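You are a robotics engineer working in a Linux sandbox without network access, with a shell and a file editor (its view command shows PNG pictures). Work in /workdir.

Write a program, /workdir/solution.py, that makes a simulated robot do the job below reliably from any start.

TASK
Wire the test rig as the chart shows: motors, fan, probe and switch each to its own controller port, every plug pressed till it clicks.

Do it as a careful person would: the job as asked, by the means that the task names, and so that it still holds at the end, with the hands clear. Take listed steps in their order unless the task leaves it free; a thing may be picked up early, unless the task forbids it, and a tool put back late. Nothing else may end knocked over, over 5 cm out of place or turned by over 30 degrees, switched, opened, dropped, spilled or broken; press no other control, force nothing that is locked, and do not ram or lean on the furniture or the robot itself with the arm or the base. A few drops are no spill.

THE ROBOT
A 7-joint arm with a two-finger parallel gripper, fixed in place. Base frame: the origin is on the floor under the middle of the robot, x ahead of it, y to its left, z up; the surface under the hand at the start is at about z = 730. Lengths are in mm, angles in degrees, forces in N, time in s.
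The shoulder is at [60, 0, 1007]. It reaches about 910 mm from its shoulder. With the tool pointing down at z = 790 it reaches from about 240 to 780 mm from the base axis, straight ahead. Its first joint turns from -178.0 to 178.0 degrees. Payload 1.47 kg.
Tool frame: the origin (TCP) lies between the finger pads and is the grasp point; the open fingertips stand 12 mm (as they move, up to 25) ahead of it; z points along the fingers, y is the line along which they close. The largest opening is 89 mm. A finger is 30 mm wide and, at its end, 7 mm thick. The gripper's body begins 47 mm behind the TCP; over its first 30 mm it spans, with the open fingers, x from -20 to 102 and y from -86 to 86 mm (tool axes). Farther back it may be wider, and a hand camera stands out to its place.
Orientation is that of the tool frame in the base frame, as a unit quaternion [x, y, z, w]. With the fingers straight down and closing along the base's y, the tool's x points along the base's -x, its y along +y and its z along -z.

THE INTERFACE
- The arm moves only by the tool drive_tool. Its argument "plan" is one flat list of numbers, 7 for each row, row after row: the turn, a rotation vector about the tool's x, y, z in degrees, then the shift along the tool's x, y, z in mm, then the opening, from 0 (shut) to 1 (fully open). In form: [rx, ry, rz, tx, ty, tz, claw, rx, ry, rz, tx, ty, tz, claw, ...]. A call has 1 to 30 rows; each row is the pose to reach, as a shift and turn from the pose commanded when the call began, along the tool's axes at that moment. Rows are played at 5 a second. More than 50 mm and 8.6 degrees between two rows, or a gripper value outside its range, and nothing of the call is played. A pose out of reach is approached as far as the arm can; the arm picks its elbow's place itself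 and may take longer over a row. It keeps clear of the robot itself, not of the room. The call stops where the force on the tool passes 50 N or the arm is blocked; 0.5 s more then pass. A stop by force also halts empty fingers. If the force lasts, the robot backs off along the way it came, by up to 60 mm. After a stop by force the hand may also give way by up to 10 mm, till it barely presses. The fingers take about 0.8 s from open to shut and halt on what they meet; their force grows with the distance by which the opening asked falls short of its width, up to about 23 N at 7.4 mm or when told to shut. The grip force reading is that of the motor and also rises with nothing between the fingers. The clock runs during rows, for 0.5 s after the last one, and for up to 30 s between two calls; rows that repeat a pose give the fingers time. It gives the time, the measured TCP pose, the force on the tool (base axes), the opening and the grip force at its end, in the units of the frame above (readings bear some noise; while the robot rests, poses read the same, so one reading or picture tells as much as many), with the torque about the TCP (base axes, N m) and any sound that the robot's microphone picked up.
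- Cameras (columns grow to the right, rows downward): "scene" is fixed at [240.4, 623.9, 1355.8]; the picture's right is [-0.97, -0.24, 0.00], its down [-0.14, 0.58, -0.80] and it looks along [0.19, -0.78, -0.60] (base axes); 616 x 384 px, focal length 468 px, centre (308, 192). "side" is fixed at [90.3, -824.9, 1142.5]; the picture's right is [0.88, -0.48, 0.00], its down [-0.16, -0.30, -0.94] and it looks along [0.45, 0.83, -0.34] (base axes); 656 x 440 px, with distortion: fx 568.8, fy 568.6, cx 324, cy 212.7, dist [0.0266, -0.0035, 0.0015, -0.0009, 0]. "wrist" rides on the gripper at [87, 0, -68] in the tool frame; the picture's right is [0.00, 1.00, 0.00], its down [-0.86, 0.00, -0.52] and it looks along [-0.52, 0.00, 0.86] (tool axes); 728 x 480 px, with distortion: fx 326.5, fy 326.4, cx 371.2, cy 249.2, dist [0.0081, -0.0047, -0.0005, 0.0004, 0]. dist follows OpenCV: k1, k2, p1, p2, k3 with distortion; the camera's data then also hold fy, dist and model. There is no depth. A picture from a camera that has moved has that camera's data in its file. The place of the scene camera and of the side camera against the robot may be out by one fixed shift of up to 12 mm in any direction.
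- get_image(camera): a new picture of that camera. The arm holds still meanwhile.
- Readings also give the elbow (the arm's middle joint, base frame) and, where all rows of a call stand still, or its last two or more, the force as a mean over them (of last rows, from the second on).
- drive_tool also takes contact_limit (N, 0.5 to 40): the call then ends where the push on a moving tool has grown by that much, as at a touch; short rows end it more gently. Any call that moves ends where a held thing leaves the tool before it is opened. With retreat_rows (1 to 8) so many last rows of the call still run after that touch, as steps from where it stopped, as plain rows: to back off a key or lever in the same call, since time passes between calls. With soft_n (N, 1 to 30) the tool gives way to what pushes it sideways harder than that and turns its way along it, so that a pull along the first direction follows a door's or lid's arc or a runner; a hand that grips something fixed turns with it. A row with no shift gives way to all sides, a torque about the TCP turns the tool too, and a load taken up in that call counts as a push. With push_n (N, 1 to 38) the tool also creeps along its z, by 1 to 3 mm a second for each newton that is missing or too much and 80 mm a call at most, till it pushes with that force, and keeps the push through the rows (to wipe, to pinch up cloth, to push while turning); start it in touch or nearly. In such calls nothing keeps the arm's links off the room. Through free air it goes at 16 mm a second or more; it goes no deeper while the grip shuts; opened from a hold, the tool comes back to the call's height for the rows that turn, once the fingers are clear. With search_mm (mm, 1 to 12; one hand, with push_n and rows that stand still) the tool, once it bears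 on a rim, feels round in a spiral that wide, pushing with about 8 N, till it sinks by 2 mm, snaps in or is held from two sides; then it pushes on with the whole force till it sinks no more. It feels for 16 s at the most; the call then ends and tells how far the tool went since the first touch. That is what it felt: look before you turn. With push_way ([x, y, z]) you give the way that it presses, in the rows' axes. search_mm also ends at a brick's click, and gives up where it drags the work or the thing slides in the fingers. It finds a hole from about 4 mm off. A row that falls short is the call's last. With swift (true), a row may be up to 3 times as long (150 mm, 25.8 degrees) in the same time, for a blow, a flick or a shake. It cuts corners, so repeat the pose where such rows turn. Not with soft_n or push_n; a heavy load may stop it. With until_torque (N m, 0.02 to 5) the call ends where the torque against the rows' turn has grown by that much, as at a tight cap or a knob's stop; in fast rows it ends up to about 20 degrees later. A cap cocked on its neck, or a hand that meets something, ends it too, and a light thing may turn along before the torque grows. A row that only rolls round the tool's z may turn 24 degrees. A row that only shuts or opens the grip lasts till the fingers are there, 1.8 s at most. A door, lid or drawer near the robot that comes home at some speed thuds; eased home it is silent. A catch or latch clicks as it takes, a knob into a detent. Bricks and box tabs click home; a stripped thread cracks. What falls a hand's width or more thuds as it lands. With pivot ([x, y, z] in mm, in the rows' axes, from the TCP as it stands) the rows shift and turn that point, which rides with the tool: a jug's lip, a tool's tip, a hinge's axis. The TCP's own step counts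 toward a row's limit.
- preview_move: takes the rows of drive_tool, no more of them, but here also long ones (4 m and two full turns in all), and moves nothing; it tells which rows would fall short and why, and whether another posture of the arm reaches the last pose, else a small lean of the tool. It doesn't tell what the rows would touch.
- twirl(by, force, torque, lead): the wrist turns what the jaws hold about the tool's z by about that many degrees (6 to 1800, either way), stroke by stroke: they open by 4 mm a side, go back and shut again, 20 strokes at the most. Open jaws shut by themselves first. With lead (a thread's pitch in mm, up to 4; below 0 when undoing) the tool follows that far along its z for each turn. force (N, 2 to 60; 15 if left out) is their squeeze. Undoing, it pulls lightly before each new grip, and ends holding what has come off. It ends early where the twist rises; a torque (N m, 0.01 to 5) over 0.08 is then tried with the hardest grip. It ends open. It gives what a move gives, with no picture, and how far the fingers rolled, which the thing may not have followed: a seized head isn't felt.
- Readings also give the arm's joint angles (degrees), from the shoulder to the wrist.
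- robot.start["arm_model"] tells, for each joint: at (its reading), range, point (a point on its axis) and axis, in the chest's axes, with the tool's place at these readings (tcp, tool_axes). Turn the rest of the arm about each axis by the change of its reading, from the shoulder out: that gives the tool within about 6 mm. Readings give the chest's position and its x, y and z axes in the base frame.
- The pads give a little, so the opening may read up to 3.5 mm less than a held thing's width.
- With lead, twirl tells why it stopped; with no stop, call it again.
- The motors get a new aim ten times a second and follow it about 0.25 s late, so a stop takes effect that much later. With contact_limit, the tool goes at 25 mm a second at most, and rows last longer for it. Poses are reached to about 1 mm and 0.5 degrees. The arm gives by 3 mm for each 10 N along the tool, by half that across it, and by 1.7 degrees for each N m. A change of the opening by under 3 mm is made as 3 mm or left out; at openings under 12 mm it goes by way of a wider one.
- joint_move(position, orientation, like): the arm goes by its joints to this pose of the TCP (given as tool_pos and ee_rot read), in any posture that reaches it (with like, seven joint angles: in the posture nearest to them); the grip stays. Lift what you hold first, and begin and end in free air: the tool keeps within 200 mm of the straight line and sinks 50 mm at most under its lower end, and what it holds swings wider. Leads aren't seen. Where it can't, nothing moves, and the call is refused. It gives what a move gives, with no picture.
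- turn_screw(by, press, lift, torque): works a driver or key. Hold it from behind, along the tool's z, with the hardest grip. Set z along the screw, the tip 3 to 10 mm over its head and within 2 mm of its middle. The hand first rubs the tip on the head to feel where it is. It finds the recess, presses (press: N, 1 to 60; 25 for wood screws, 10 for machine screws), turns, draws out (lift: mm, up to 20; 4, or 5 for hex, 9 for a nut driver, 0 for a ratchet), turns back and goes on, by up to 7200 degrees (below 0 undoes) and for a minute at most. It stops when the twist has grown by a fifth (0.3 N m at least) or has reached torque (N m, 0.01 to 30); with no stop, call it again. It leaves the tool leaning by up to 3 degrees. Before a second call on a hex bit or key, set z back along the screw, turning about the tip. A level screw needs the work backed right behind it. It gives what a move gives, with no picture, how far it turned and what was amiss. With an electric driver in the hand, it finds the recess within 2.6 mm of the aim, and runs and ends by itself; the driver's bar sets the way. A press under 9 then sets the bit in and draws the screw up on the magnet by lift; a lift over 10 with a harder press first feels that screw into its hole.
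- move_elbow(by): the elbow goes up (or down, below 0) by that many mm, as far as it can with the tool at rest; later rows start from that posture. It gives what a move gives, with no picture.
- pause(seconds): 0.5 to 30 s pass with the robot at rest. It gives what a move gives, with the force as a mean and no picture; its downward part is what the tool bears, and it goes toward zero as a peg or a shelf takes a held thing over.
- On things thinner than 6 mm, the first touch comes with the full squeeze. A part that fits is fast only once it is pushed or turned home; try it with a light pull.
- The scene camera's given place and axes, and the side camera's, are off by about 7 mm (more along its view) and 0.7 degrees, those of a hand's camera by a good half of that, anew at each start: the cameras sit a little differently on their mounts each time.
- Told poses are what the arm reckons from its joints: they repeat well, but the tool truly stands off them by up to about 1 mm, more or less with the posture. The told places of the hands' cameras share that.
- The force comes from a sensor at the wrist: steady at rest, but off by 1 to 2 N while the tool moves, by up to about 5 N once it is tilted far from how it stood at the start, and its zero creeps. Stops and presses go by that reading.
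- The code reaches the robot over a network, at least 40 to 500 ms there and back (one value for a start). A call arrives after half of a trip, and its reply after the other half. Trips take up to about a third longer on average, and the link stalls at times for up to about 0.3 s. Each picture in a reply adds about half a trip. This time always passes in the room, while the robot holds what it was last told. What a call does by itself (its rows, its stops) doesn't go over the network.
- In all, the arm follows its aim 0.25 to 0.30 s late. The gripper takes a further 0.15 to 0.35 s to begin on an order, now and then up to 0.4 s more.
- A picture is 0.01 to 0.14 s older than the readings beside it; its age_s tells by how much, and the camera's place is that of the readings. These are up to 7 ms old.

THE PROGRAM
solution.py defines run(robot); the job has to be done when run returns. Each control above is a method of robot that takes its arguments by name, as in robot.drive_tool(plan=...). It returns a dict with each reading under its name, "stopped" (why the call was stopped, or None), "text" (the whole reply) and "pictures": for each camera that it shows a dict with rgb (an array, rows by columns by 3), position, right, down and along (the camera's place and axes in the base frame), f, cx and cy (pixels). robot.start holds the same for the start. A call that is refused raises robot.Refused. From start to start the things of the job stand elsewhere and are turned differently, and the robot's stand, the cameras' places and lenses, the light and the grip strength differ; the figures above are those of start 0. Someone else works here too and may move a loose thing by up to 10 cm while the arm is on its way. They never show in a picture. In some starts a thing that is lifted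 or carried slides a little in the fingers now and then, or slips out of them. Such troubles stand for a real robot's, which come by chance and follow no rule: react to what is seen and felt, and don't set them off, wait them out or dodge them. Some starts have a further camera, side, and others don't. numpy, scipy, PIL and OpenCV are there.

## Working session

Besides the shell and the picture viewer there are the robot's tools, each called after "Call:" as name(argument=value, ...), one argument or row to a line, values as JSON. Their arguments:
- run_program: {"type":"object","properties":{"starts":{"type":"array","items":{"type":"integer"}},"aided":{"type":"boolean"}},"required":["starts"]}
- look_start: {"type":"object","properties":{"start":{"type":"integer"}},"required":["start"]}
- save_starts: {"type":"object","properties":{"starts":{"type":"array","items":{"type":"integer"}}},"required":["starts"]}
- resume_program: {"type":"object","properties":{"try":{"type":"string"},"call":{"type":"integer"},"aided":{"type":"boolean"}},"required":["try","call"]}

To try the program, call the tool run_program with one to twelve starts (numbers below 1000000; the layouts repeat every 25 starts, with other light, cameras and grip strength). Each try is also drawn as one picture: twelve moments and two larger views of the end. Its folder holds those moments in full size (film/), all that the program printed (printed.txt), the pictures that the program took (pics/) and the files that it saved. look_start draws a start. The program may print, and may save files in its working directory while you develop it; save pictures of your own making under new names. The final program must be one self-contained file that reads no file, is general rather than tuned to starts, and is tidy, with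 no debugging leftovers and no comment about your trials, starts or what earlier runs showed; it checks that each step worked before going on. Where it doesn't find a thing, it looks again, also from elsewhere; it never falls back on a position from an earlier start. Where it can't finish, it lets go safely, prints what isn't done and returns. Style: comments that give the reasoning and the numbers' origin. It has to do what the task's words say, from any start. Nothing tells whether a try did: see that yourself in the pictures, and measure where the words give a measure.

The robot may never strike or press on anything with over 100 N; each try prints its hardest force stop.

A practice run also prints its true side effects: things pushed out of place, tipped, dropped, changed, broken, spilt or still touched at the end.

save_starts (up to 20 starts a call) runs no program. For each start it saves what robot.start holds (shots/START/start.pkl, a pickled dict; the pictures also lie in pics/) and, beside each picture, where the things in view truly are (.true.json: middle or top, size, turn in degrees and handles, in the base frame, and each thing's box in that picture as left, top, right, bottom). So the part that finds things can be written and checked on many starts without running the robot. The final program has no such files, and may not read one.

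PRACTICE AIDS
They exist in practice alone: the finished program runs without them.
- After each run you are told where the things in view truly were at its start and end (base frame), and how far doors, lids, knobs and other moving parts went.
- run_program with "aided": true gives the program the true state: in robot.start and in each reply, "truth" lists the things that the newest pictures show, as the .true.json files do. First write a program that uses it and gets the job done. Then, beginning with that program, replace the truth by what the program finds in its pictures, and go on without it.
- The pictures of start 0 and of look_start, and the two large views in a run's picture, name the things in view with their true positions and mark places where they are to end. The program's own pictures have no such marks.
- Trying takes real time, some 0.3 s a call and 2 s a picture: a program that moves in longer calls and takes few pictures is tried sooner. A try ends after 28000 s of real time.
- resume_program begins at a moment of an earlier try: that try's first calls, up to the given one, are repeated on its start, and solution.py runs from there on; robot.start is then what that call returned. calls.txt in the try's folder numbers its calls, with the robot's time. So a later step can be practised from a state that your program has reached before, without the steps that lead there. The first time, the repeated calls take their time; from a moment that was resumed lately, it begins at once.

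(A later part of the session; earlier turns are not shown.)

```bash
cd /workdir && cat src/p5_room.py src/p6_job.py
```

```text
# ---------------------------------------------------------------- room for the hand

def block(xs, ys, zs):
    """Points through a box, at most 12 mm apart."""
    spans = [np.linspace(a, b, int(np.ceil((b - a) / 12)) + 1) for a, b in (xs, ys, zs)]
    return np.stack(np.meshgrid(*spans), -1).reshape(-1, 3)


# The hand with its fingers 30 mm apart, measured in the room cameras' pictures.
HAND = np.vstack([
    block((-15, 15), (15, 24), (-47, 25)), block((-15, 15), (-24, -15), (-47, 25)),     # fingers
    block((-20, 20), (-67, 67), (-93, -47)),        # linkage and body
    block((-59, -36), (-18, 18), (-135, -93)),      # box under the hand
    block((78, 113), (-14, 14), (-90, -64)),        # camera
    block((-42, 42), (-42, 42), (-260, -136))])     # wrist


def clearance(rig, p, R, standing=(), lying=()):
    """Least gap between the hand and the things beside or under it. standing are
    the sockets that hold a plug, lying are loose plugs."""
    x, y, z = rig.local(p + HAND @ R.T).T
    # Boxes: x from, x to, y from, y to, top. Grown by 6 mm for the gaps between points.
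    boxes = [(-50, 180, -172, 172, PLATE_TOP), (-33, 19, -118, 118, 40), (100, 180, -172, 172, 63),
             (-400, 400, 345, 900, 45), (-400, 400, -900, -470, 45)]     # other people's things
    boxes += [(sx - 5, sx + 5, sy - 7, sy + 7, sz + 22) for sx, sy, sz in standing]
    boxes += [(m[0] - 6, m[0] + 6, m[1] - 6, m[1] + 6, m[2] + 6) for m in (rig.local(q.middle) for q in lying)]
    floor = np.zeros(len(x))
    for x0, x1, y0, y1, top in boxes:
        over = (x > x0 - 6) & (x < x1 + 6) & (y > y0 - 6) & (y < y1 + 6)
        floor[over] = np.maximum(floor[over], top)
    # The chart leans back from a foot 200 mm behind the ports; askew, its ends come nearer.
    chart = 200 - 0.25 * np.minimum(abs(y), 280) + 0.3 * z - x
    return min((z - floor).min(), np.where((abs(y) < 290) & (z < 330), chart, np.inf).min())


def headroom(rig, p, R):
    """Margin for quick moves: 50 mm from anything solid. The leads arch up to 220 mm
    over the rig, but they yield, so that counts less."""
    x, y, z = rig.local(p + HAND[::3] @ R.T).T
    return min((z - 220 * ((x > -50) & (abs(y) < 200))).min() / 3, clearance(rig, p, R) - 50)


def view_pose(target, distance, yaw, lean):
    """Tool pose that shows the target in the middle of the part of the picture which
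    the fingers leave free. With lean 19 the camera is right above it."""
    R = hand_axes(plug_axes(yaw), lean)
    return target - R @ (CAMERA + distance * vec(-np.sin(np.radians(19)), 0, np.cos(np.radians(19)))), R


# A plug lies flat but goes in nose down, so one grip has to serve both: the hand
# leans 66 degrees when it picks (more, and the box under it meets the bench), and
# then stands 24 degrees from upright over the socket.
LEAN = 66.0
HEEL = vec(-15, 0, 25)      # the finger's corner that is lowest at the pick


def pick_pose(plug, heel_behind):
    """The fingers' heels just off the bench, so far behind the plug's shoulder."""
    R = hand_axes(plug_axes(plug.yaw), LEAN)
    heel = plug.p - heel_behind * heading(plug.yaw)
    return vec(heel[0], heel[1], BENCH_Z + 0.7) - R @ HEEL, R


def top_pose(plug, flip):
    """A grip from straight above. The fingertips end 1 mm under the plug's middle,
    so that cables beside it pass below them."""
    return plug.middle + (HEEL[2] - 1) * UP, hand_axes(plug_axes(plug.yaw + flip), 0)


def seat_pose(rig, socket, held):
    """Tool pose with the held plug home in the socket. The camera faces the robot:
    on every other side it would meet the devices, the plugs or the chart."""
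    R = plug_axes(rig.yaw + 180, 90) @ held.axes.T
    return rig.world(socket) - R @ held.p, R


def carry_poses(pick, seat, top):
    """From over the pick to over the seat at the height top: nose down, then about."""
    start, yaw = pick[0] + 45 * UP, bearing(pick[1][:, 2])
    about = wrap(bearing(seat[1][:, 0]) - yaw)
    turns = max(2, int(np.ceil(abs(about) / 50)))
    steps = [(0, 0, 0, 0), (0.12, 0.6, 45, 0), (0.3, 1, 90, 0)]
    steps += [(0.3 + 0.7 * k / turns, 1, 90, about * k / turns) for k in range(1, turns + 1)]
    return [(vec(*(start + (seat[0] - start) * along)[:2], start[2] + (top - start[2]) * up),
             hand_axes(plug_axes(yaw + turned, dip), LEAN)) for along, up, dip, turned in steps]


# ---------------------------------------------------------------- the job

GRASP_OPENING = 30.0        # leaves 8 mm beside a plug
NEUTRAL = vec(0, -20, 0, 125, 0, 55, 0)     # hand high over the bench's front, every joint free

# Rig-frame target, distance, yaw and lean of the views that calibrate the camera:
# two far apart for its turn, three from around for its shift.
CALIBRATION = [((60, 190, 5), 340, 0, 28), ((60, -190, 5), 340, 0, 28), ((40, 0, 25), 270, -80, 5),
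               ((40, 0, 25), 270, 80, 5), ((40, 0, 25), 270, 160, -10)]

# Rig-frame target, distance and lean of the views that cover the leads' reach.
OVERVIEW = [((-20, -20, 5), 400, 19), ((100, -230, 5), 390, 32), ((100, 200, 5), 390, 32),
            ((-135, 140, 5), 320, 12), ((-135, -180, 5), 320, 12)]

# Tries at a socket, in mm along the rig's x and y. The mouth takes an error of
# 1 mm; x is along the camera's line of sight and so the less certain.
PECKS = [(0, 0), (1.4, 0), (-1.4, 0), (0, 1.2), (0, -1.2), (2.8, 0), (-2.8, 0), (4.2, 0), (-4.2, 0)]


class Job:
    def __init__(self, robot):
        self.arm = Arm(robot)
        self.kinematics = self.arm.kinematics
        self.rig, self.mount, self.gain = None, np.zeros(6), np.ones(3)
        self.filled = []        # sockets whose plug has clicked
        self.plugs, self.black, self.room = [], None, None

    # ------------------------------------------------------------ moving and looking

    def sweep_gap(self, a, b):
        """Least margin of the hand, the elbow and the robot's own foot on the way
        between two postures, unless that at an end is as small."""
        gaps = []
        for t in np.linspace(0, 1, 12):
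            p, R, points, _ = self.kinematics.forward(a + (b - a) * t)
            over = headroom(self.rig, p, R) if self.rig else p[2] - BENCH_Z - 180
            gaps.append(min(over, points[3, 2] - BENCH_Z - 200, np.hypot(*p[:2]) - 200))
        return min(gaps) - min(gaps[0], gaps[-1], 0)

    def routes(self, goal):
        """Ways to a posture, the simplest first."""
        def raised(q, by):
            p, R = self.kinematics.forward(q)[:2]
            higher = self.kinematics.inverse(p + by * UP, R, q)
            return q if higher is None else higher

        yield [goal]
        for by in (120, 220):
            a, b = raised(self.arm.q, by), raised(goal, by)
            # With the upper arm upright, the elbow changes sides without the hand dipping.
            upright = (a + b) / 2 * vec(1, 0, 1, 0, 1, 0, 1) + vec(0, -10, 0, 120, 0, 60, 0)
            for vias in ([b], [a], [upright], [NEUTRAL], [a, b], [NEUTRAL, b], [a, NEUTRAL], [a, upright, b], [a, NEUTRAL, b]):
                yield vias + [goal]

    def travel(self, goal):
        """The empty hand to a posture, high enough over everything."""
        best = (-np.inf, None)
        for route in self.routes(goal):
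            gap = min(self.sweep_gap(a, b) for a, b in zip([self.arm.q] + route, route))
            if gap > best[0]:
                best = (gap, route)
            if gap > -8:
                break
        log("travel", len(best[1]), round(best[0]))  #dev
        for q in best[1]:
            self.arm.swing(q)

    def view(self):
        return View(self.arm.picture(), self.mount, self.gain)

    def look(self, target, distance, yaw=0, lean=19):
        """A view of the target, with another lean if need be; None if out of reach."""
        for change in (0, -12, 12, -24):
            chain = self.kinematics.postures([view_pose(target, distance, yaw, lean + change)], self.arm.q)
            if chain:
                self.travel(chain[0])
                return self.view()
        return None

    def survey(self):
        """Find the rig, and calibrate the hand camera on it."""
        self.arm.grip(0)
        for x, y, distance in ((560, 0, 400), (480, 120, 430), (480, -120, 430), (660, 0, 400)):
            view = self.look(vec(x, y, BENCH_Z), distance)
            rig = view and find_rig(view)
            if rig is None:
                continue
            rig, _, error = calibrate([view], rig)
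            if error < 0.7:
                views = [self.look(rig.world(target), distance, rig.yaw + yaw, lean)
                         for target, distance, yaw, lean in CALIBRATION]
                rig, mount, error = calibrate([view] + [v for v in views if v], rig)
                log("rig", rig.origin, rig.yaw, mount, error)  #dev
                if error < 0.7:
                    self.rig, self.mount, self.gain = rig, mount, white_balance(view, rig)
                    return
        raise Trouble("the rig was not found")

    def overview(self, attempt=0):
        """Find the loose plugs; every further attempt looks from other places."""
        self.arm.grip(0)
        aside = 45 * heading(137 * attempt) * (attempt > 0)
        views = [self.look(self.rig.world(target) + aside, distance, self.rig.yaw, lean)
                 for target, distance, lean in OVERVIEW]
        views = [view for view in views if view]
        self.plugs = find_plugs(views, self.rig)
        self.black, self.room = bench_maps(views, self.rig)
        for plug in self.plugs: log("  plug", plug, self.rig.local(plug.middle), plug.views)  #dev

    def refind(self, plug, views):
        """The plug in close views, since it may have been moved meanwhile."""
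        xs, ys = (c + np.arange(-55, 55.0) for c in plug.p[:2])
        for _, top, yaw in sorted(spot_plugs(views[-1], xs, ys, plug.p[2] + 5), key=lambda spot: -spot[0])[:5]:
            found = place_plug(views, views[-1], top, yaw, self.rig) if abs(wrap(yaw - plug.yaw)) < 30 else None
            if found and found.colour == plug.colour and np.linalg.norm(found.p - plug.p) < 16:
                log("  refind", found, found.views, (found.p - plug.p) @ plug.axes)  #dev
                return found
        raise Trouble(f"the {plug.colour} plug is no longer where it was")

    def approach(self, plug, posture, pose, height):
        """Come down to so high over the plug's grasp pose. Two pictures on the way
        tell how it lies; they are from one posture, whose error they share."""
        self.arm.grip(GRASP_OPENING)
        self.travel(posture)
        views = [self.view()]
        p, R = pose(self.refind(plug, views))
        self.arm.move(p + height * UP, R, step=15)
        return self.refind(plug, views + [self.view()])

    def touch_down(self, p, R, limit=3.0):
        """Down to 4 mm under p at most, till something is felt; how far over p that was."""
        self.arm.move(p + 7 * UP, R, step=5, contact_limit=6)
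        if not self.arm.stopped:
            self.arm.move(p - 4 * UP, R, step=1.5, contact_limit=limit)
        return self.arm.p[2] - p[2]

    def others(self, plug):
        return [other for other in self.plugs if np.linalg.norm(other.middle - plug.middle) > 6]

    # ------------------------------------------------------------ laying a plug out

    def route(self, plug, socket):
        """Postures from over the plug to over the socket, or None if it cannot be picked
        as it lies. The controller's top keeps the fingers 12 mm behind the shoulder."""
        if not plug.lies_flat(14, 3.5):
            return None
        pick = pick_pose(plug, heel_behind(socket))
        if clearance(self.rig, *pick, self.filled, self.others(plug)) < 0:
            return None
        level = Plug(plug.colour, vec(*plug.p[:2], BENCH_Z + BODY_HEIGHT / 2), plug_axes(plug.yaw))
        seat = seat_pose(self.rig, socket, level.seen_from(*pick))
        # To a port the way is free; to a device it leads over the arched leads.
        top = seat[0][2] + 75 if is_port(socket) else BENCH_Z + 250
        poses = [(pick[0] + 110 * UP, pick[1]), pick, *carry_poses(pick, seat, top), seat]
        return self.kinematics.postures(poses, self.arm.q, key=1)

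    def free_spot(self, plug, socket, anchor):
        """A place on bare bench from which the plug can be picked, with its cable
        trailing straight back toward the anchor."""
        options = []
        for x, y in np.mgrid[-230:-89:20, -300:301:25].reshape(2, -1).T:
            p = self.rig.world((x, y, BODY_HEIGHT / 2))
            away = p - anchor
            reach = np.hypot(*away[:2])
            if not 150 < reach < (290 if anchor[2] > BENCH_Z + 20 else 420):
                continue
            for bend in range(-60, 61, 20):
                spot = Plug(plug.colour, p, plug_axes(bearing(away) + bend))
                room = min(on_plan(self.room, self.rig, np.array([spot.point(-5, 0, 0), spot.point(-20, 0, 0)])))
                cost = (abs(bend) / 30 + abs(reach - 230) / 80 + max(0, 28 - room) / 4
                        + np.linalg.norm(p - plug.p) / 250 + abs(np.cos(np.radians(spot.yaw - bearing(p)))) ** 2)
                options.append((cost, len(options), spot))
        for _, _, spot in sorted(options)[:60]:
            if self.route(spot, socket):
                yield spot

    def lay_out(self, plug, socket, anchor):
        """Take the plug from straight above and lay it where it can be picked."""
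        arm = self.arm
        grasp = top_pose(plug, 0)[0]
        for spot in self.free_spot(plug, socket, anchor):
            about, place = wrap(spot.yaw - plug.yaw), top_pose(spot, 0)[0]
            lift = max(grasp[2] + 25, BENCH_Z + (95 if self.rig.local(grasp)[0] > -70 else 55))
            for flip in (0, 180):
                def pose(p, z, share):
                    return vec(*p[:2], z), hand_axes(plug_axes(plug.yaw + flip + about * share), 0)

                poses = [pose(grasp, grasp[2] + 110, 0), pose(grasp, grasp[2], 0), pose(grasp, lift, 0)]
                poses += [pose(grasp + (place - grasp) * t, lift, t) for t in (1 / 3, 2 / 3, 1)] + [pose(place, place[2], 1)]
                if clearance(self.rig, *poses[1], self.filled) < -1:
                    continue
                chain = self.kinematics.postures(poses, arm.q, key=1)
                if chain:
                    break
            else:
                continue
            break
        else:
            raise Trouble(f"found no way to lay the {plug.colour} plug out")
        log("LAY", plug, "->", spot, self.rig.local(spot.p), flip)  #dev
        plug = self.approach(plug, chain[0], lambda found: top_pose(found, flip), 35)
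        grasp, R = top_pose(plug, flip)
        arm.move(grasp + 14 * UP, R, step=8)
        arm.move(grasp, R, step=3, contact_limit=4)
        arm.grip(0)
        if not 8 < arm.opening < 17:
            raise Trouble(f"the fingers missed the {plug.colour} plug")
        arm.move(vec(*grasp[:2], lift), step=10)
        for posture in chain[3:6]:
            arm.swing(posture)
        arm.move(place + 12 * UP, poses[-1][1], step=10)
        arm.move(place - UP, step=3, contact_limit=3)
        arm.grip(GRASP_OPENING)
        arm.shift(110 * UP, step=20)

    # ------------------------------------------------------------ plugging in

    def pick(self, plug, socket, chain):
        """Grip the plug for the socket; returns it in the tool's frame."""
        arm, behind = self.arm, heel_behind(socket)
        plug = self.approach(plug, chain[0], lambda found: pick_pose(found, behind), 18)
        if not plug.lies_flat(7, 2):
            raise Awkward(f"the {plug.colour} plug does not lie flat")
        for _ in range(3):
            p, R = pick_pose(plug, behind)
            early = self.touch_down(p, R)
            if early > 1.5:
                raise Awkward(f"something lies under the fingers beside the {plug.colour} plug")
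            bench = (arm.p + arm.R @ HEEL)[2]
            arm.shift(0.6 * UP)
            arm.grip(0)
            if abs(arm.opening - BODY_WIDTH) > 1.2:
                raise Awkward(f"the fingers did not shut on the {plug.colour} plug's sides")
            # The pads have centred the plug and squared it; the bench gave its height.
            side = arm.R[:, 1]
            centred = plug.p - side * ((plug.p - arm.p) @ side)
            plug = Plug(plug.colour, vec(*centred[:2], bench + BODY_HEIGHT / 2), plug_axes(bearing(side) + 90))
            view = self.view()
            shift = band_shift(view, plug)
            plug = fit_plug([view], plug.moved(vec(shift or 0, 0, 0, 0, 0, 0)), vec(3, 1, 0.05, 0.2, 0.2, 1))
            found = (plug.p - arm.p - arm.R @ HEEL) @ plug.axes[:, 0]
            log("  grip early %.1f behind %.1f" % (early, found), plug)  #dev
            if shift is not None and plug.score > 0.4 and -0.8 < found - behind < 1.2:
                return plug.seen_from(arm.p, arm.R)
            arm.grip(GRASP_OPENING)
            arm.shift(8 * UP)
        raise Awkward(f"got no good grip on the {plug.colour} plug")

    def aim(self, socket, held):
        """Hover over the socket and return the pose that seats the plug, from one
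        picture of both, so that the arm's and the camera's errors cancel."""
        arm = self.arm
        p, R = seat_pose(self.rig, socket, held)
        arm.move(p + 45 * UP, R, step=12)
        arm.move(p + (NOSE_LENGTH + 7) * UP, R, step=5, contact_limit=8)
        view = self.view()
        shift = band_shift(view, held.carried_by(arm.p, arm.R))
        p, R = seat_pose(self.rig, socket, held.moved(vec(shift or 0, 0, 0, 0, 0, 0)))
        return p + rig_offset(view, self.rig), R

    def press(self, p, R):
        """One try at a socket. The tool is steered back onto the line at every step,
        because the arm drifts sideways under load. True if the plug clicked."""
        arm = self.arm
        for _ in range(3):
            arm.move(p + (NOSE_LENGTH + 1.8) * UP, R, hold=1)
            if np.linalg.norm((arm.p - p)[:2]) < 0.5:
                break
        rest, heard = arm.force[2], len(arm.sounds)
        for _ in range(14):
            arm.move(vec(*(p + 0.3 * (arm.p - p))[:2], arm.p[2] - 2), R, hold=1)
            depth, push = NOSE_LENGTH - (arm.p[2] - p[2]), arm.force[2] - rest
            log("   press", (arm.p - p)[:2], "depth %.1f push %.1f" % (depth, push), arm.sounds[heard:])  #dev
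            if "snap" in arm.sounds[heard:]:
                return True
            # The rim is stiff, while the socket lets the nose in by 1.5 mm at 8 N.
            if (push > 7 and depth < 1) or push > 26 or depth > NOSE_LENGTH + 3:
                break
        for _ in range(4):
            if arm.p[2] < p[2] + NOSE_LENGTH + 1:
                arm.move(vec(*p[:2], arm.p[2] + 5), R, step=3)
        return False

    def plug_in(self, plug, socket, chain):
        arm = self.arm
        held = self.pick(plug, socket, chain)
        arm.shift(45 * UP, step=12)
        for posture in chain[3:-1]:
            arm.swing(posture)
        if arm.opening < 8:
            raise Trouble(f"the {plug.colour} plug slipped from the fingers")
        p, R = self.aim(socket, held)
        for dx, dy in PECKS:
            if self.press(p + self.rig.R @ vec(dx, dy, 0), R):
                self.filled.append(socket)
                log("SEATED", socket, (dx, dy), arm.p - p)  #dev
                break
        else:
            raise Trouble(f"the {plug.colour} plug did not go in")
        arm.grip(24)
        self.withdraw()

    def withdraw(self):
        """Straight up and away from the cable; a plug pulls out at 10 N."""
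        arm = self.arm
        arm.shift(30 * UP, step=5, contact_limit=6)
        arm.move(vec(*arm.p[:2], BENCH_Z + 260), step=20)

    def let_go(self):
        self.arm.grip(GRASP_OPENING)
        self.arm.move(vec(*self.arm.p[:2], max(self.arm.p[2], BENCH_Z + (260 if self.rig.local(self.arm.p)[0] > -60 else 140))), step=15)

    def connect(self, socket, choose, port=None):
        """Put one of the plugs that choose offers into the socket."""
        awkward = []
        for attempt in range(8):
            try:
                self.overview(attempt // 2)
                plugs = choose()
                if not plugs:
                    raise Trouble("the plug was not seen")
                for plug in plugs:
                    tried = any(np.linalg.norm(plug.p - p) < 10 for p in awkward)
                    chain = None if tried else self.route(plug, socket)
                    if chain:
                        log("PICK", plug, socket)  #dev
                        self.plug_in(plug, socket, chain)
                        return plug
                plug = plugs[0]
                self.lay_out(plug, socket, self.rig.world(port) if port else plug.point(-150, 0, 0))
            except Trouble as trouble:
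                log("TROUBLE", trouble)  #dev
                if isinstance(trouble, Awkward):
                    awkward.append(plug.p)
                self.let_go()
                last = trouble
        raise Trouble("gave up")

    def wire(self, name):
        colour, port, socket = WIRING[name]
        rest = []

        def of_colour():
            return [plug for plug in self.plugs if plug.colour == colour]

        def first_end():
            plugs = of_colour()
            if colour == "black" and len(plugs) > 2:
                pairs = [(plug, other_end(plug, plugs, self.black, self.rig)) for plug in plugs]
                pairs = sorted([pair for pair in pairs if pair[1]], key=lambda pair: self.rig.local(pair[0].p + pair[1].p - self.rig.origin)[0])
                if not pairs:
                    return []
                rest[:] = [plug for plug in plugs if plug not in pairs[0]]
                plugs = list(pairs[0])
            # The end farther from the port goes first, so the other one is dragged least.
            return sorted(plugs, key=lambda plug: -np.linalg.norm(plug.p - self.rig.world(port)))

        def second_end():
            plugs = of_colour()
            if rest:
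                plugs = [plug for plug in plugs if all(np.linalg.norm(plug.p - other.p) > 12 for other in rest)]
                if len(plugs) > 1:
                    plugs = [plug for plug in plugs if not other_end(plug, of_colour(), self.black, self.rig)]
            return plugs if len(plugs) == 1 else []

        self.connect(port, first_end)
        self.connect(socket, second_end, port)


def is_port(socket):
    return socket[0] == 0


def heel_behind(socket):
    return 12.0 if is_port(socket) else 9.0


ORDER = ["height probe", "cooling fan", "end switch", "gantry motor", "bed motor", "extruder motor"]


def run(robot):
    job = Job(robot)
    done = []
    try:
        job.survey()
        for name in ORDER:
            job.wire(name)
            done.append(name)
        job.overview()
    except Trouble as trouble:
        print(f"Stopped: {trouble}. Not wired: {', '.join(name for name in ORDER if name not in done)}.")
    print(len(job.filled), job.arm.sounds)  #dev
```

View /workdir/tmp/a.png

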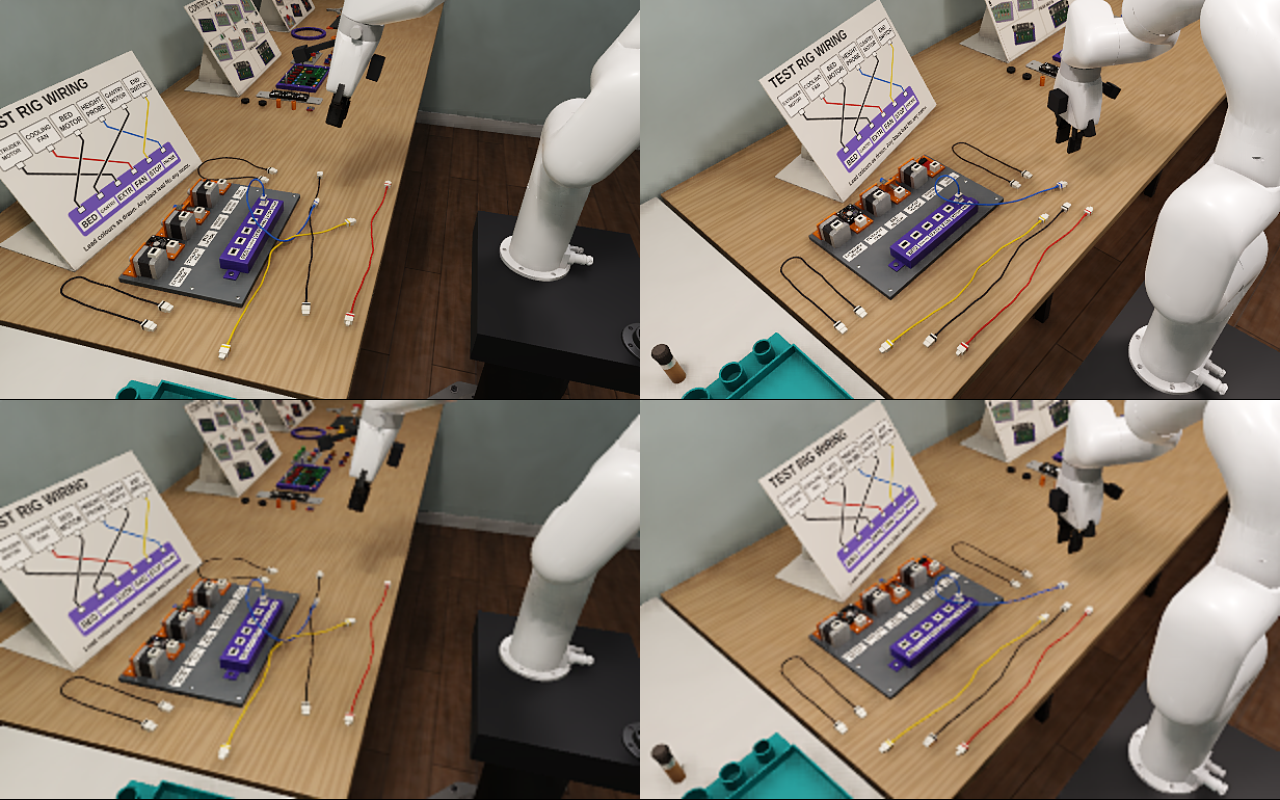

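```bash
cd /workdir && ls runs | tail -20; cat lg.sh; cat tmp/dv.py; cat src/dev.py; cat build.py; cat x.py; cat ed.py; for s in 2 4 8 11; do echo == $s; grep -v "^   t" runs/016_start$s/log.txt | cut -c1-170 | head -70; done
```

```text
014_start1
014_start10
014_start11
014_start12
014_start2
014_start3
014_start4
014_start5
014_start6
014_start7
014_start8
014_start9
015_start11
015_start2
015_start4
015_start8
016_start11
016_start2
016_start4
016_start8
#!/bin/bash
# usage: lg.sh RUN [pattern] : brief log of every start of a run
for d in /workdir/runs/$1_start*; do echo "== $(basename $d)"; grep -E "${2:-^(rig|LAY|PICK|SEATED|TROUBLE|refused|travel . -[0-9][0-9]|  grip)}" $d/log.txt | uniq | cut -c1-${3:-150} | head -${4:-40}; done
import glob,pickle,time,sys,os
exec(''.join(open(p).read() for p in sorted(glob.glob('/workdir/src/p[0-9]*.py'))))
from mont import *
np.set_printoptions(suppress=True,linewidth=200,precision=1)
def log(*a): pass
def shot(run,start,n): return pickle.load(open(f'/workdir/runs/{run:03d}_start{start}/v{n:03d}.pkl','rb'))
def calib(run,s):
    V=[View(shot(run,s,k)) for k in range(1,6)]; rig,m,e=calibrate(V,calibrate(V[:1],find_rig(V[0]))[0]); return rig,m,white_balance(V[0],rig)


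import pickle, time
np.set_printoptions(suppress=True, linewidth=220, precision=1)
_SHOTS = [0]
def log(*a):
    print(*a, file=open('log.txt', 'a'))
def keep(shot, reply):
    _SHOTS[0] += 1
    shot['n'] = _SHOTS[0]
    pickle.dump({**shot, 'truth': reply.get('truth')}, open('v%03d.pkl' % _SHOTS[0], 'wb'))
    log('PIC', _SHOTS[0])
import sys,re,glob
# usage: build.py final | build.py [extra.py ...]
parts=sorted(glob.glob('/workdir/src/p[0-9]*.py'))
src=[open(p).read() for p in parts]
if sys.argv[1:]==['final']:
    s=''.join(l for l in ''.join(src).splitlines(True) if not l.rstrip().endswith('#dev'))
else:
    s=src[0]+open('/workdir/src/dev.py').read()+''.join(src[1:])+''.join('\n\n'+open(f).read() for f in sys.argv[1:])
open('/workdir/solution.py','w').write(s)
compile(s,'solution.py','exec');print(len(s.splitlines()),'lines')
ORDER=ORDER[:2]
def sub(f,a,b,n=1):
    p='/workdir/src/'+f+'.py'
    import glob; p=glob.glob('/workdir/src/'+f+'*.py')[0]
    s=open(p).read(); assert s.count(a)>=1,(f,a[:60]); assert n==0 or s.count(a)==n,(f,a[:60],s.count(a))
    open(p,'w').write(s.replace(a,b))
def between(f,a,b,new):
    import glob; p=glob.glob('/workdir/src/'+f+'*.py')[0]
    s=open(p).read(); i=s.index(a); j=s.index(b,i) if b else len(s)
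    open(p,'w').write(s[:i]+new+s[j:])
== 2
travel 1 127
PIC 1
travel 1 60
PIC 2
travel 1 58
PIC 3
travel 1 32
PIC 4
travel 1 30
PIC 5
travel 1 27
PIC 6
rig [599.3  84.8 730. ] -0.052941782895311755 [-5.6  0.6  1.2 -0.1  0.4  0.1] 0.18987848894871973
travel 1 0
PIC 7
travel 1 12
PIC 8
travel 1 9
PIC 9
travel 1 9
PIC 10
travel 1 34
PIC 11
  plug <red [ 366.4 -187.5  735.1] yaw -91 up [-0.02, -0.0, 1.0] s 0.97> [-232.7 -272.5    5.1] 1
  plug <black [ 654.1 -130.   732.4] yaw 172 up [-0.03, 0.03, 1.0] s 1.00> [  55.  -214.7    2.4] 2
  plug <red [368.2 235.1 733.5] yaw 91 up [-0.02, -0.01, 1.0] s 0.94> [-231.3  150.1    3.5] 3
  plug <black [ 647.7 -173.5  732.6] yaw 172 up [-0.01, -0.0, 1.0] s 1.00> [  48.6 -258.2    2.6] 2
  plug <black [ 528.8 -183.1  735.2] yaw -78 up [-0.03, 0.02, 1.0] s 1.00> [ -70.3 -268.     5.2] 2
  plug <yellow [414.9 -39.8 734.7] yaw -102 up [-0.05, -0.01, 1.0] s 0.74> [-184.3 -124.8    4.7] 3
  plug <black [680.2 335.4 734.4] yaw 172 up [-0.0, 0.01, 1.0] s 1.00> [ 80.6 250.7   4.4] 2
  plug <black [444.5 230.  733.8] yaw 99 up [-0.03, -0.0, 1.0] s 0.92> [-155.   145.1    3.8] 4
  plug <black [674.2 291.7 734.4] yaw 172 up [-0.01, 0.01, 1.0] s 1.00> [ 74.7 207.    4.4] 2
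  plug <yellow [539.  363.4 734.1] yaw 76 up [-0.0, -0.03, 1.0] s 1.00> [-60.6 278.6   4.1] 3
  plug <blue [503.7 -61.9 733.9] yaw -104 up [-0.05, -0.02, 1.0] s 0.85> [ -95.5 -146.8    3.9] 3
  plug <blue [463.8 347.3 734.8] yaw 94 up [-0.03, -0.02, 1.0] s 1.00> [-135.8  262.3    4.8] 2
PICK <blue [463.8 347.3 734.8] yaw 94 up [-0.03, -0.02, 1.0] s 1.00> (0, -80, 40)
travel 2 -4
PIC 12
  refind <blue [463.9 345.9 735. ] yaw 94 up [-0.02, -0.0, 1.0] s 1.00> 1 [-1.3 -0.1  0.2]
PIC 13
  refind <blue [463.7 344.5 740.6] yaw 93 up [-0.1, -0.03, 0.99] s 0.77> 2 [-2.9  0.1  5.1]
TROUBLE the blue plug does not lie flat
travel 3 -7
PIC 14
travel 1 12
PIC 15
travel 1 9
PIC 16
travel 1 8
PIC 17
travel 1 33
PIC 18
  plug <red [ 366.6 -187.5  735.2] yaw -91 up [-0.02, 0.01, 1.0] s 0.97> [-232.5 -272.5    5.2] 1
  plug <black [ 647.6 -173.2  734. ] yaw 173 up [-0.04, 0.01, 1.0] s 0.97> [  48.5 -257.9    4. ] 2
  plug <red [368.3 234.5 734.3] yaw 91 up [-0.03, -0.01, 1.0] s 1.00> [-231.2  149.5    4.3] 3
  plug <black [680.5 335.5 733.6] yaw 172 up [0.02, 0.02, 1.0] s 1.00> [ 80.9 250.8   3.6] 2
  plug <blue [503.5 -62.  734.2] yaw -104 up [-0.05, -0.01, 1.0] s 0.93> [ -95.8 -146.9    4.2] 4
  plug <black [674.6 291.7 733.8] yaw 171 up [0.01, 0.04, 1.0] s 1.00> [ 75.  207.    3.8] 2
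  plug <black [ 653.9 -129.7  733.8] yaw 172 up [-0.03, 0.01, 1.0] s 1.00> [  54.7 -214.4    3.8] 2
  plug <black [444.6 229.8 734.1] yaw 99 up [-0.03, -0.01, 1.0] s 0.94> [-154.9  144.9    4.1] 4
  plug <yellow [415.1 -40.2 734.8] yaw -103 up [-0.03, -0.0, 1.0] s 0.91> [-184.1 -125.2    4.8] 3
  plug <black [ 528.9 -183.8  734.5] yaw -78 up [-0.03, 0.01, 1.0] s 1.00> [ -70.2 -268.7    4.5] 2
  plug <blue [463.6 347.7 733.8] yaw 94 up [-0.03, -0.0, 1.0] s 1.00> [-136.   262.7    3.8] 2
  plug <yellow [539.1 363.6 733.5] yaw 75 up [-0.02, -0.02, 1.0] s 1.00> [-60.5 278.8   3.5] 3
LAY <blue [463.6 347.7 733.8] yaw 94 up [-0.03, -0.0, 1.0] s 1.00> -> <blue [394.  328.3 735. ] yaw 123 up [0.0, 0.0, 1.0] s 0.00> [-210.  250.    5.] 0
travel 1 -2
PIC 19
  refind <blue [464.2 347.  735.2] yaw 94 up [-0.03, 0.0, 1.0] s 1.00> 1 [-0.7 -0.6  1.4]
PIC 20
  refind <blue [464.2 347.  735.2] yaw 94 up [-0.03, 0.0, 1.0] s 1.00> 1 [-0.7 -0.6  1.4]
== 4
travel 1 94
PIC 1
travel 1 60
PIC 2
travel 1 57
PIC 3
travel 1 32
PIC 4
travel 1 31
PIC 5
travel 1 29
PIC 6
rig [548.3  35.1 730. ] 0.03512736367713026 [ 1.6 -0.5  1.  -0.2 -0.3 -0. ] 0.12983855247110576
travel 1 0
PIC 7
travel 1 12
PIC 8
travel 1 8
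PIC 9
travel 1 9
PIC 10
travel 1 38
PIC 11
  plug <black [ 510.3 -191.9  735.9] yaw -180 up [0.05, -0.02, 1.0] s 1.00> [ -38.1 -227.     5.9] 2
  plug <black [ 510.2 -235.8  736.2] yaw 179 up [0.04, -0.01, 1.0] s 1.00> [ -38.2 -270.9    6.2] 2
  plug <black [ 382.6 -200.8  736.3] yaw -91 up [-0.04, 0.01, 1.0] s 1.00> [-165.8 -235.8    6.3] 2
  plug <black [520.8 261.3 733.6] yaw 177 up [-0.0, 0.02, 1.0] s 1.00> [-27.3 226.2   3.6] 2
  plug <red [331.5 199.5 734.5] yaw 92 up [-0.03, 0.01, 1.0] s 0.99> [-216.7  164.5    4.5] 4
  plug <red [ 339.8 -221.7  736.8] yaw -89 up [-0.04, 0.05, 1.0] s 1.00> [-208.6 -256.7    6.8] 2
  plug <black [522.8 305.1 734. ] yaw 177 up [0.0, 0.02, 1.0] s 1.00> [-25.3 270.    4. ] 2
  plug <yellow [ 400.2 -143.1  735.3] yaw -94 up [-0.03, -0.01, 1.0] s 0.98> [-148.2 -178.1    5.3] 3
  plug <black [383.4 221.  733.6] yaw 90 up [-0.02, 0.01, 1.0] s 1.00> [-164.8  186.     3.6] 2
  plug <yellow [432.1 277.7 734.1] yaw 86 up [-0.03, -0.03, 1.0] s 1.00> [-116.   242.7    4.1] 2
  plug <blue [ 419.2 -224.9  736.4] yaw -96 up [-0.03, 0.03, 1.0] s 1.00> [-129.2 -259.9    6.4] 2
  plug <blue [462.5 194.2 734.4] yaw 84 up [-0.03, -0.02, 1.0] s 1.00> [-85.6 159.1   4.4] 3
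LAY <blue [462.5 194.2 734.4] yaw 84 up [-0.03, -0.02, 1.0] s 1.00> -> <blue [341.9 252.9 735. ] yaw 118 up [0.0, 0.0, 1.0] s 0.00> [-210.  225.    5.] 0
travel 2 0
PIC 12
  refind <blue [462.8 194.2 735.1] yaw 84 up [-0.02, -0.0, 1.0] s 1.00> 1 [ 0.  -0.3  0.8]
PIC 13
  refind <blue [462.9 193.7 734.2] yaw 84 up [-0.03, -0.02, 1.0] s 0.92> 2 [-0.5 -0.3 -0.2]
travel 1 36
PIC 14
travel 1 12
PIC 15
travel 1 8
PIC 16
travel 1 9
PIC 17
travel 1 38
PIC 18
  plug <black [ 510.5 -192.6  734.4] yaw 180 up [0.03, -0.0, 1.0] s 1.00> [ -37.9 -227.7    4.4] 2
  plug <black [520.9 260.8 735.3] yaw 177 up [-0.02, 0.03, 1.0] s 1.00> [-27.2 225.7   5.3] 2
  plug <black [523.  304.5 735.4] yaw 177 up [-0.0, 0.03, 1.0] s 1.00> [-25.1 269.4   5.4] 2
  plug <black [ 382.2 -201.4  734.9] yaw -91 up [-0.01, 0.0, 1.0] s 0.99> [-166.2 -236.4    4.9] 2
  plug <black [ 510.3 -236.4  734.9] yaw 180 up [0.02, 0.0, 1.0] s 1.00> [ -38.1 -271.5    4.9] 2
  plug <red [ 339.  -222.3  735.4] yaw -89 up [-0.03, 0.01, 1.0] s 1.00> [-209.4 -257.3    5.4] 2
  plug <red [331.4 199.6 734.3] yaw 91 up [-0.02, 0.01, 1.0] s 0.97> [-216.7  164.7    4.3] 3
  plug <black [384.1 220.7 735.2] yaw 90 up [-0.03, -0.04, 1.0] s 1.00> [-164.1  185.7    5.2] 2
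  plug <yellow [ 399.9 -143.4  734.4] yaw -95 up [-0.03, -0.02, 1.0] s 1.00> [-148.5 -178.4    4.4] 3
  plug <yellow [432.5 277.4 735.3] yaw 86 up [-0.04, -0.03, 1.0] s 1.00> [-115.7  242.3    5.3] 2
  plug <blue [ 425.2 -157.   734.5] yaw -87 up [-0.02, -0.0, 1.0] s 1.00> [-123.2 -192.     4.5] 2
  plug <blue [342.3 253.4 735. ] yaw 116 up [-0.03, -0.0, 1.0] s 1.00> [-205.8  218.4    5. ] 2
PICK <blue [342.3 253.4 735. ] yaw 116 up [-0.03, -0.0, 1.0] s 1.00> (0, -80, 40)
travel 3 -18
PIC 19
  refind <blue [342.2 253.2 735. ] yaw 116 up [-0.01, 0.0, 1.0] s 1.00> 1 [-0.2  0.1  0.2]
PIC 20
  refind <blue [342.  253.5 733.4] yaw 116 up [-0.01, 0.01, 1.0] s 0.99> 2 [ 0.3  0.2 -1.4]
PIC 21
== 8
travel 1 111
PIC 1
travel 1 60
PIC 2
travel 1 60
PIC 3
travel 1 32
PIC 4
travel 1 31
PIC 5
travel 1 29
PIC 6
rig [497.9 -63.8 730. ] -0.01785748130924558 [ 0.1 -1.8 -1.3 -0.  -0.2  0.5] 0.3488622665912094
travel 1 0
PIC 7
travel 1 13
PIC 8
travel 1 11
refused [-46.7 -58.   58.5 143.3  57.8  50.2 -20.2]
PIC 9
travel 1 10
refused [-40.4 -72.4  43.  155.7  45.5  79.7 -24.4]
PIC 10
travel 1 37
PIC 11
  plug <red [ 375.2 -378.1  732.2] yaw -89 up [-0.02, -0.06, 1.0] s 0.87> [-122.6 -314.3    2.2] 2
  plug <black [ 523.7 -325.4  734.4] yaw -175 up [0.02, 0.04, 1.0] s 0.96> [  25.9 -261.7    4.4] 2
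  plug <black [540.8 133.  733.2] yaw 179 up [-0.01, -0.05, 1.0] s 0.96> [ 42.9 196.8   3.2] 2
  plug <blue [ 411.  -235.2  733.3] yaw -91 up [-0.02, -0.02, 1.0] s 0.94> [ -86.9 -171.4    3.3] 2
  plug <yellow [ 324.  -335.4  732.7] yaw -105 up [-0.03, -0.06, 1.0] s 0.88> [-173.8 -271.6    2.7] 2
  plug <black [541.4 177.2 733.1] yaw 180 up [-0.01, -0.05, 1.0] s 0.96> [ 43.4 241.    3.1] 2
  plug <black [ 301.5 -213.7  734.3] yaw -104 up [-0.07, -0.04, 1.0] s 0.90> [-196.4 -150.     4.3] 4
  plug <red [412.4   4.  735.2] yaw 41 up [-0.07, 0.02, 1.0] s 0.80> [-85.5  67.8   5.2] 4
  plug <black [ 528.1 -369.3  734.7] yaw -175 up [0.01, 0.09, 1.0] s 0.99> [  30.3 -305.5    4.7] 2
  plug <black [293.5 203.5 734.2] yaw 94 up [-0.02, 0.05, 1.0] s 0.92> [-204.4  267.3    4.2] 2
  plug <yellow [367.7  83.7 734.6] yaw 85 up [-0.03, 0.02, 1.0] s 0.92> [-130.3  147.4    4.6] 3
  plug <blue [413.6 188.3 734.1] yaw 89 up [-0.02, -0.01, 1.0] s 0.94> [-84.4 252.    4.1] 2
PICK <blue [413.6 188.3 734.1] yaw 89 up [-0.02, -0.01, 1.0] s 0.94> (0, -80, 40)
travel 1 0
PIC 12
  refind <blue [413.6 188.2 735. ] yaw 90 up [-0.0, -0.0, 1.0] s 1.00> 1 [-0.   0.1  1. ]
PIC 13
  refind <blue [413.5 188.6 733.9] yaw 90 up [-0.01, 0.01, 1.0] s 1.00> 2 [ 0.3  0.2 -0.1]
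PIC 14
   band -7.0 1.47
  grip early -0.1 behind 6.2 <blue [413.2 181.9 735.5] yaw 89 up [-0.0, -0.0, 1.0] s 0.22>
PIC 15
   band 6.8 1.31
  grip early -0.6 behind 18.4 <blue [412.8 188.5 735.2] yaw 89 up [-0.0, -0.0, 1.0] s 0.90>
PIC 16
   band -7.0 1.43
  grip early -0.5 behind 5.3 <blue [413.  181.6 735.1] yaw 90 up [-0.0, -0.0, 1.0] s 0.21>
TROUBLE got no good grip on the blue plug
travel 1 0
PIC 17
travel 1 14
PIC 18
travel 1 11
refused [-46.7 -58.   58.5 143.3  57.8  50.2 -20.2]
PIC 19
travel 1 10
refused [-40.4 -72.4  43.  155.7  45.5  79.7 -24.4]
PIC 20
travel 1 38
PIC 21
  plug <black [ 523.6 -324.9  735.8] yaw -175 up [0.02, 0.04, 1.0] s 0.97> [  25.8 -261.1    5.8] 2
  plug <black [541.3 177.3 733.1] yaw -180 up [-0.01, -0.07, 1.0] s 0.92> [ 43.3 241.1   3.1] 2
  plug <red [ 376.2 -375.5  736.1] yaw -89 up [-0.04, -0.04, 1.0] s 0.88> [-121.6 -311.8    6.1] 2
  plug <yellow [ 325.6 -333.2  736.6] yaw -105 up [-0.05, -0.03, 1.0] s 0.88> [-172.2 -269.5    6.6] 2
  plug <black [540.6 133.1 733.1] yaw 179 up [0.01, -0.05, 1.0] s 0.97> [ 42.7 196.9   3.1] 2
== 11
travel 1 127
PIC 1
travel 1 60
PIC 2
travel 1 60
PIC 3
travel 1 32
PIC 4
travel 1 31
PIC 5
travel 1 29
PIC 6
rig [497.4  34.8 730. ] 0.04648827175770476 [ 1.4  0.4  5.3  0.   0.2 -0.1] 0.2677508468716795
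travel 1 0
refused [-62.6 -61.7  42.9 140.7  48.4  77.3 -38.1]
PIC 7
travel 1 12
PIC 8
travel 1 8
PIC 9
travel 1 9
PIC 10
travel 1 40
PIC 11
  plug <black [ 603.7 -168.7  733.9] yaw 175 up [-0.11, 0.06, 0.99] s 0.90> [ 106.1 -203.6    3.9] 2
  plug <red [ 356.  -275.1  735.7] yaw -89 up [-0.04, -0.03, 1.0] s 0.91> [-141.7 -309.8    5.7] 2
  plug <black [ 326.1 -144.5  734.9] yaw -83 up [-0.03, -0.04, 1.0] s 0.94> [-171.4 -179.2    4.9] 4
  plug <black [467.9 299.  734.5] yaw 167 up [0.04, -0.01, 1.0] s 1.00> [-29.2 264.1   4.5] 2
  plug <black [457.9 256.3 734.4] yaw 167 up [0.0, -0.03, 1.0] s 0.99> [-39.3 221.5   4.4] 2
  plug <yellow [ 388.8 -220.3  736.2] yaw -68 up [-0.1, -0.05, 0.99] s 0.90> [-108.8 -255.     6.2] 2
  plug <yellow [303.4 188.6 734.1] yaw 92 up [-0.03, 0.06, 1.0] s 0.87> [-193.8  153.9    4.1] 4
  plug <black [286.  276.4 735. ] yaw 96 up [-0.01, 0.02, 1.0] s 0.96> [-211.2  241.7    5. ] 2
  plug <black [ 599.4 -212.5  734.2] yaw 175 up [-0.12, 0.07, 0.99] s 0.91> [ 101.9 -247.5    4.2] 2
  plug <red [342.8 145.6 734.1] yaw 95 up [-0.03, 0.01, 1.0] s 0.93> [-154.5  110.8    4.1] 4
  plug <blue [ 419.3 -192.   735.1] yaw -90 up [-0.02, -0.01, 1.0] s 0.97> [ -78.3 -226.7    5.1] 2
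  plug <blue [418.7 229.5 734.8] yaw 90 up [-0.04, 0.05, 1.0] s 1.00> [-78.5 194.7   4.8] 2
LAY <blue [418.7 229.5 734.8] yaw 90 up [-0.04, 0.05, 1.0] s 1.00> -> <blue [330.5 277.4 735. ] yaw 115 up [0.0, 0.0, 1.0] s 0.00> [-170.  250.    5.] 0
travel 2 -2
PIC 12
  refind <blue [419.7 229.7 736. ] yaw 90 up [-0.11, 0.0, 0.99] s 0.85> 1 [ 0.2 -1.   0.7]
PIC 13
  refind <blue [419.6 230.  735.9] yaw 90 up [-0.03, 0.01, 1.0] s 0.81> 2 [ 0.4 -0.9  1.2]
travel 1 9
PIC 14
travel 1 12
PIC 15
travel 1 8
PIC 16
travel 1 9
PIC 17
travel 1 40
PIC 18
  plug <red [ 356.1 -275.4  735.5] yaw -89 up [-0.03, -0.02, 1.0] s 0.95> [-141.5 -310.1    5.5] 2
  plug <yellow [303.7 188.2 734.8] yaw 92 up [-0.03, 0.06, 1.0] s 0.90> [-193.5  153.6    4.8] 4
  plug <black [ 603.4 -168.3  734.7] yaw 174 up [-0.1, 0.05, 0.99] s 0.91> [ 105.9 -203.2    4.7] 2
  plug <black [ 599.1 -212.   735.1] yaw 175 up [-0.1, 0.07, 0.99] s 0.92> [ 101.6 -246.9    5.1] 2
  plug <yellow [ 389.  -220.5  735.8] yaw -68 up [-0.09, -0.03, 1.0] s 0.90> [-108.5 -255.3    5.8] 2
  plug <black [ 326.1 -144.7  734.8] yaw -83 up [-0.02, -0.04, 1.0] s 0.95> [-171.4 -179.4    4.8] 4
  plug <black [468.2 298.9 734.2] yaw 167 up [0.04, -0.02, 1.0] s 1.00> [-29.  264.1   4.2] 2
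  plug <black [286.  276.1 735. ] yaw 96 up [-0.02, 0.02, 1.0] s 0.95> [-211.1  241.4    5. ] 2
  plug <black [458.  256.1 734.4] yaw 167 up [0.02, -0.02, 1.0] s 0.97> [-39.2 221.3   4.4] 2
  plug <red [342.9 145.3 734.8] yaw 95 up [-0.03, 0.02, 1.0] s 0.96> [-154.3  110.5    4.8] 4
  plug <blue [ 419.1 -133.5  734.6] yaw -82 up [-0.03, -0.02, 1.0] s 0.97> [ -78.4 -168.3    4.6] 3
  plug <blue [329.9 277.  735.1] yaw 115 up [-0.03, 0.01, 1.0] s 0.95> [-167.2  242.3    5.1] 2
PICK <blue [329.9 277.  735.1] yaw 115 up [-0.03, 0.01, 1.0] s 0.95> (0, -80, 40)
travel 1 0
PIC 19
  refind <blue [330.2 277.5 734.9] yaw 114 up [0.0, -0.0, 1.0] s 0.97> 1 [ 0.3 -0.5  0.1]
PIC 20
  refind <blue [330.2 278.2 732.3] yaw 115 up [0.02, 0.0, 1.0] s 0.95> 2 [ 1.  -0.7 -2.3]
```

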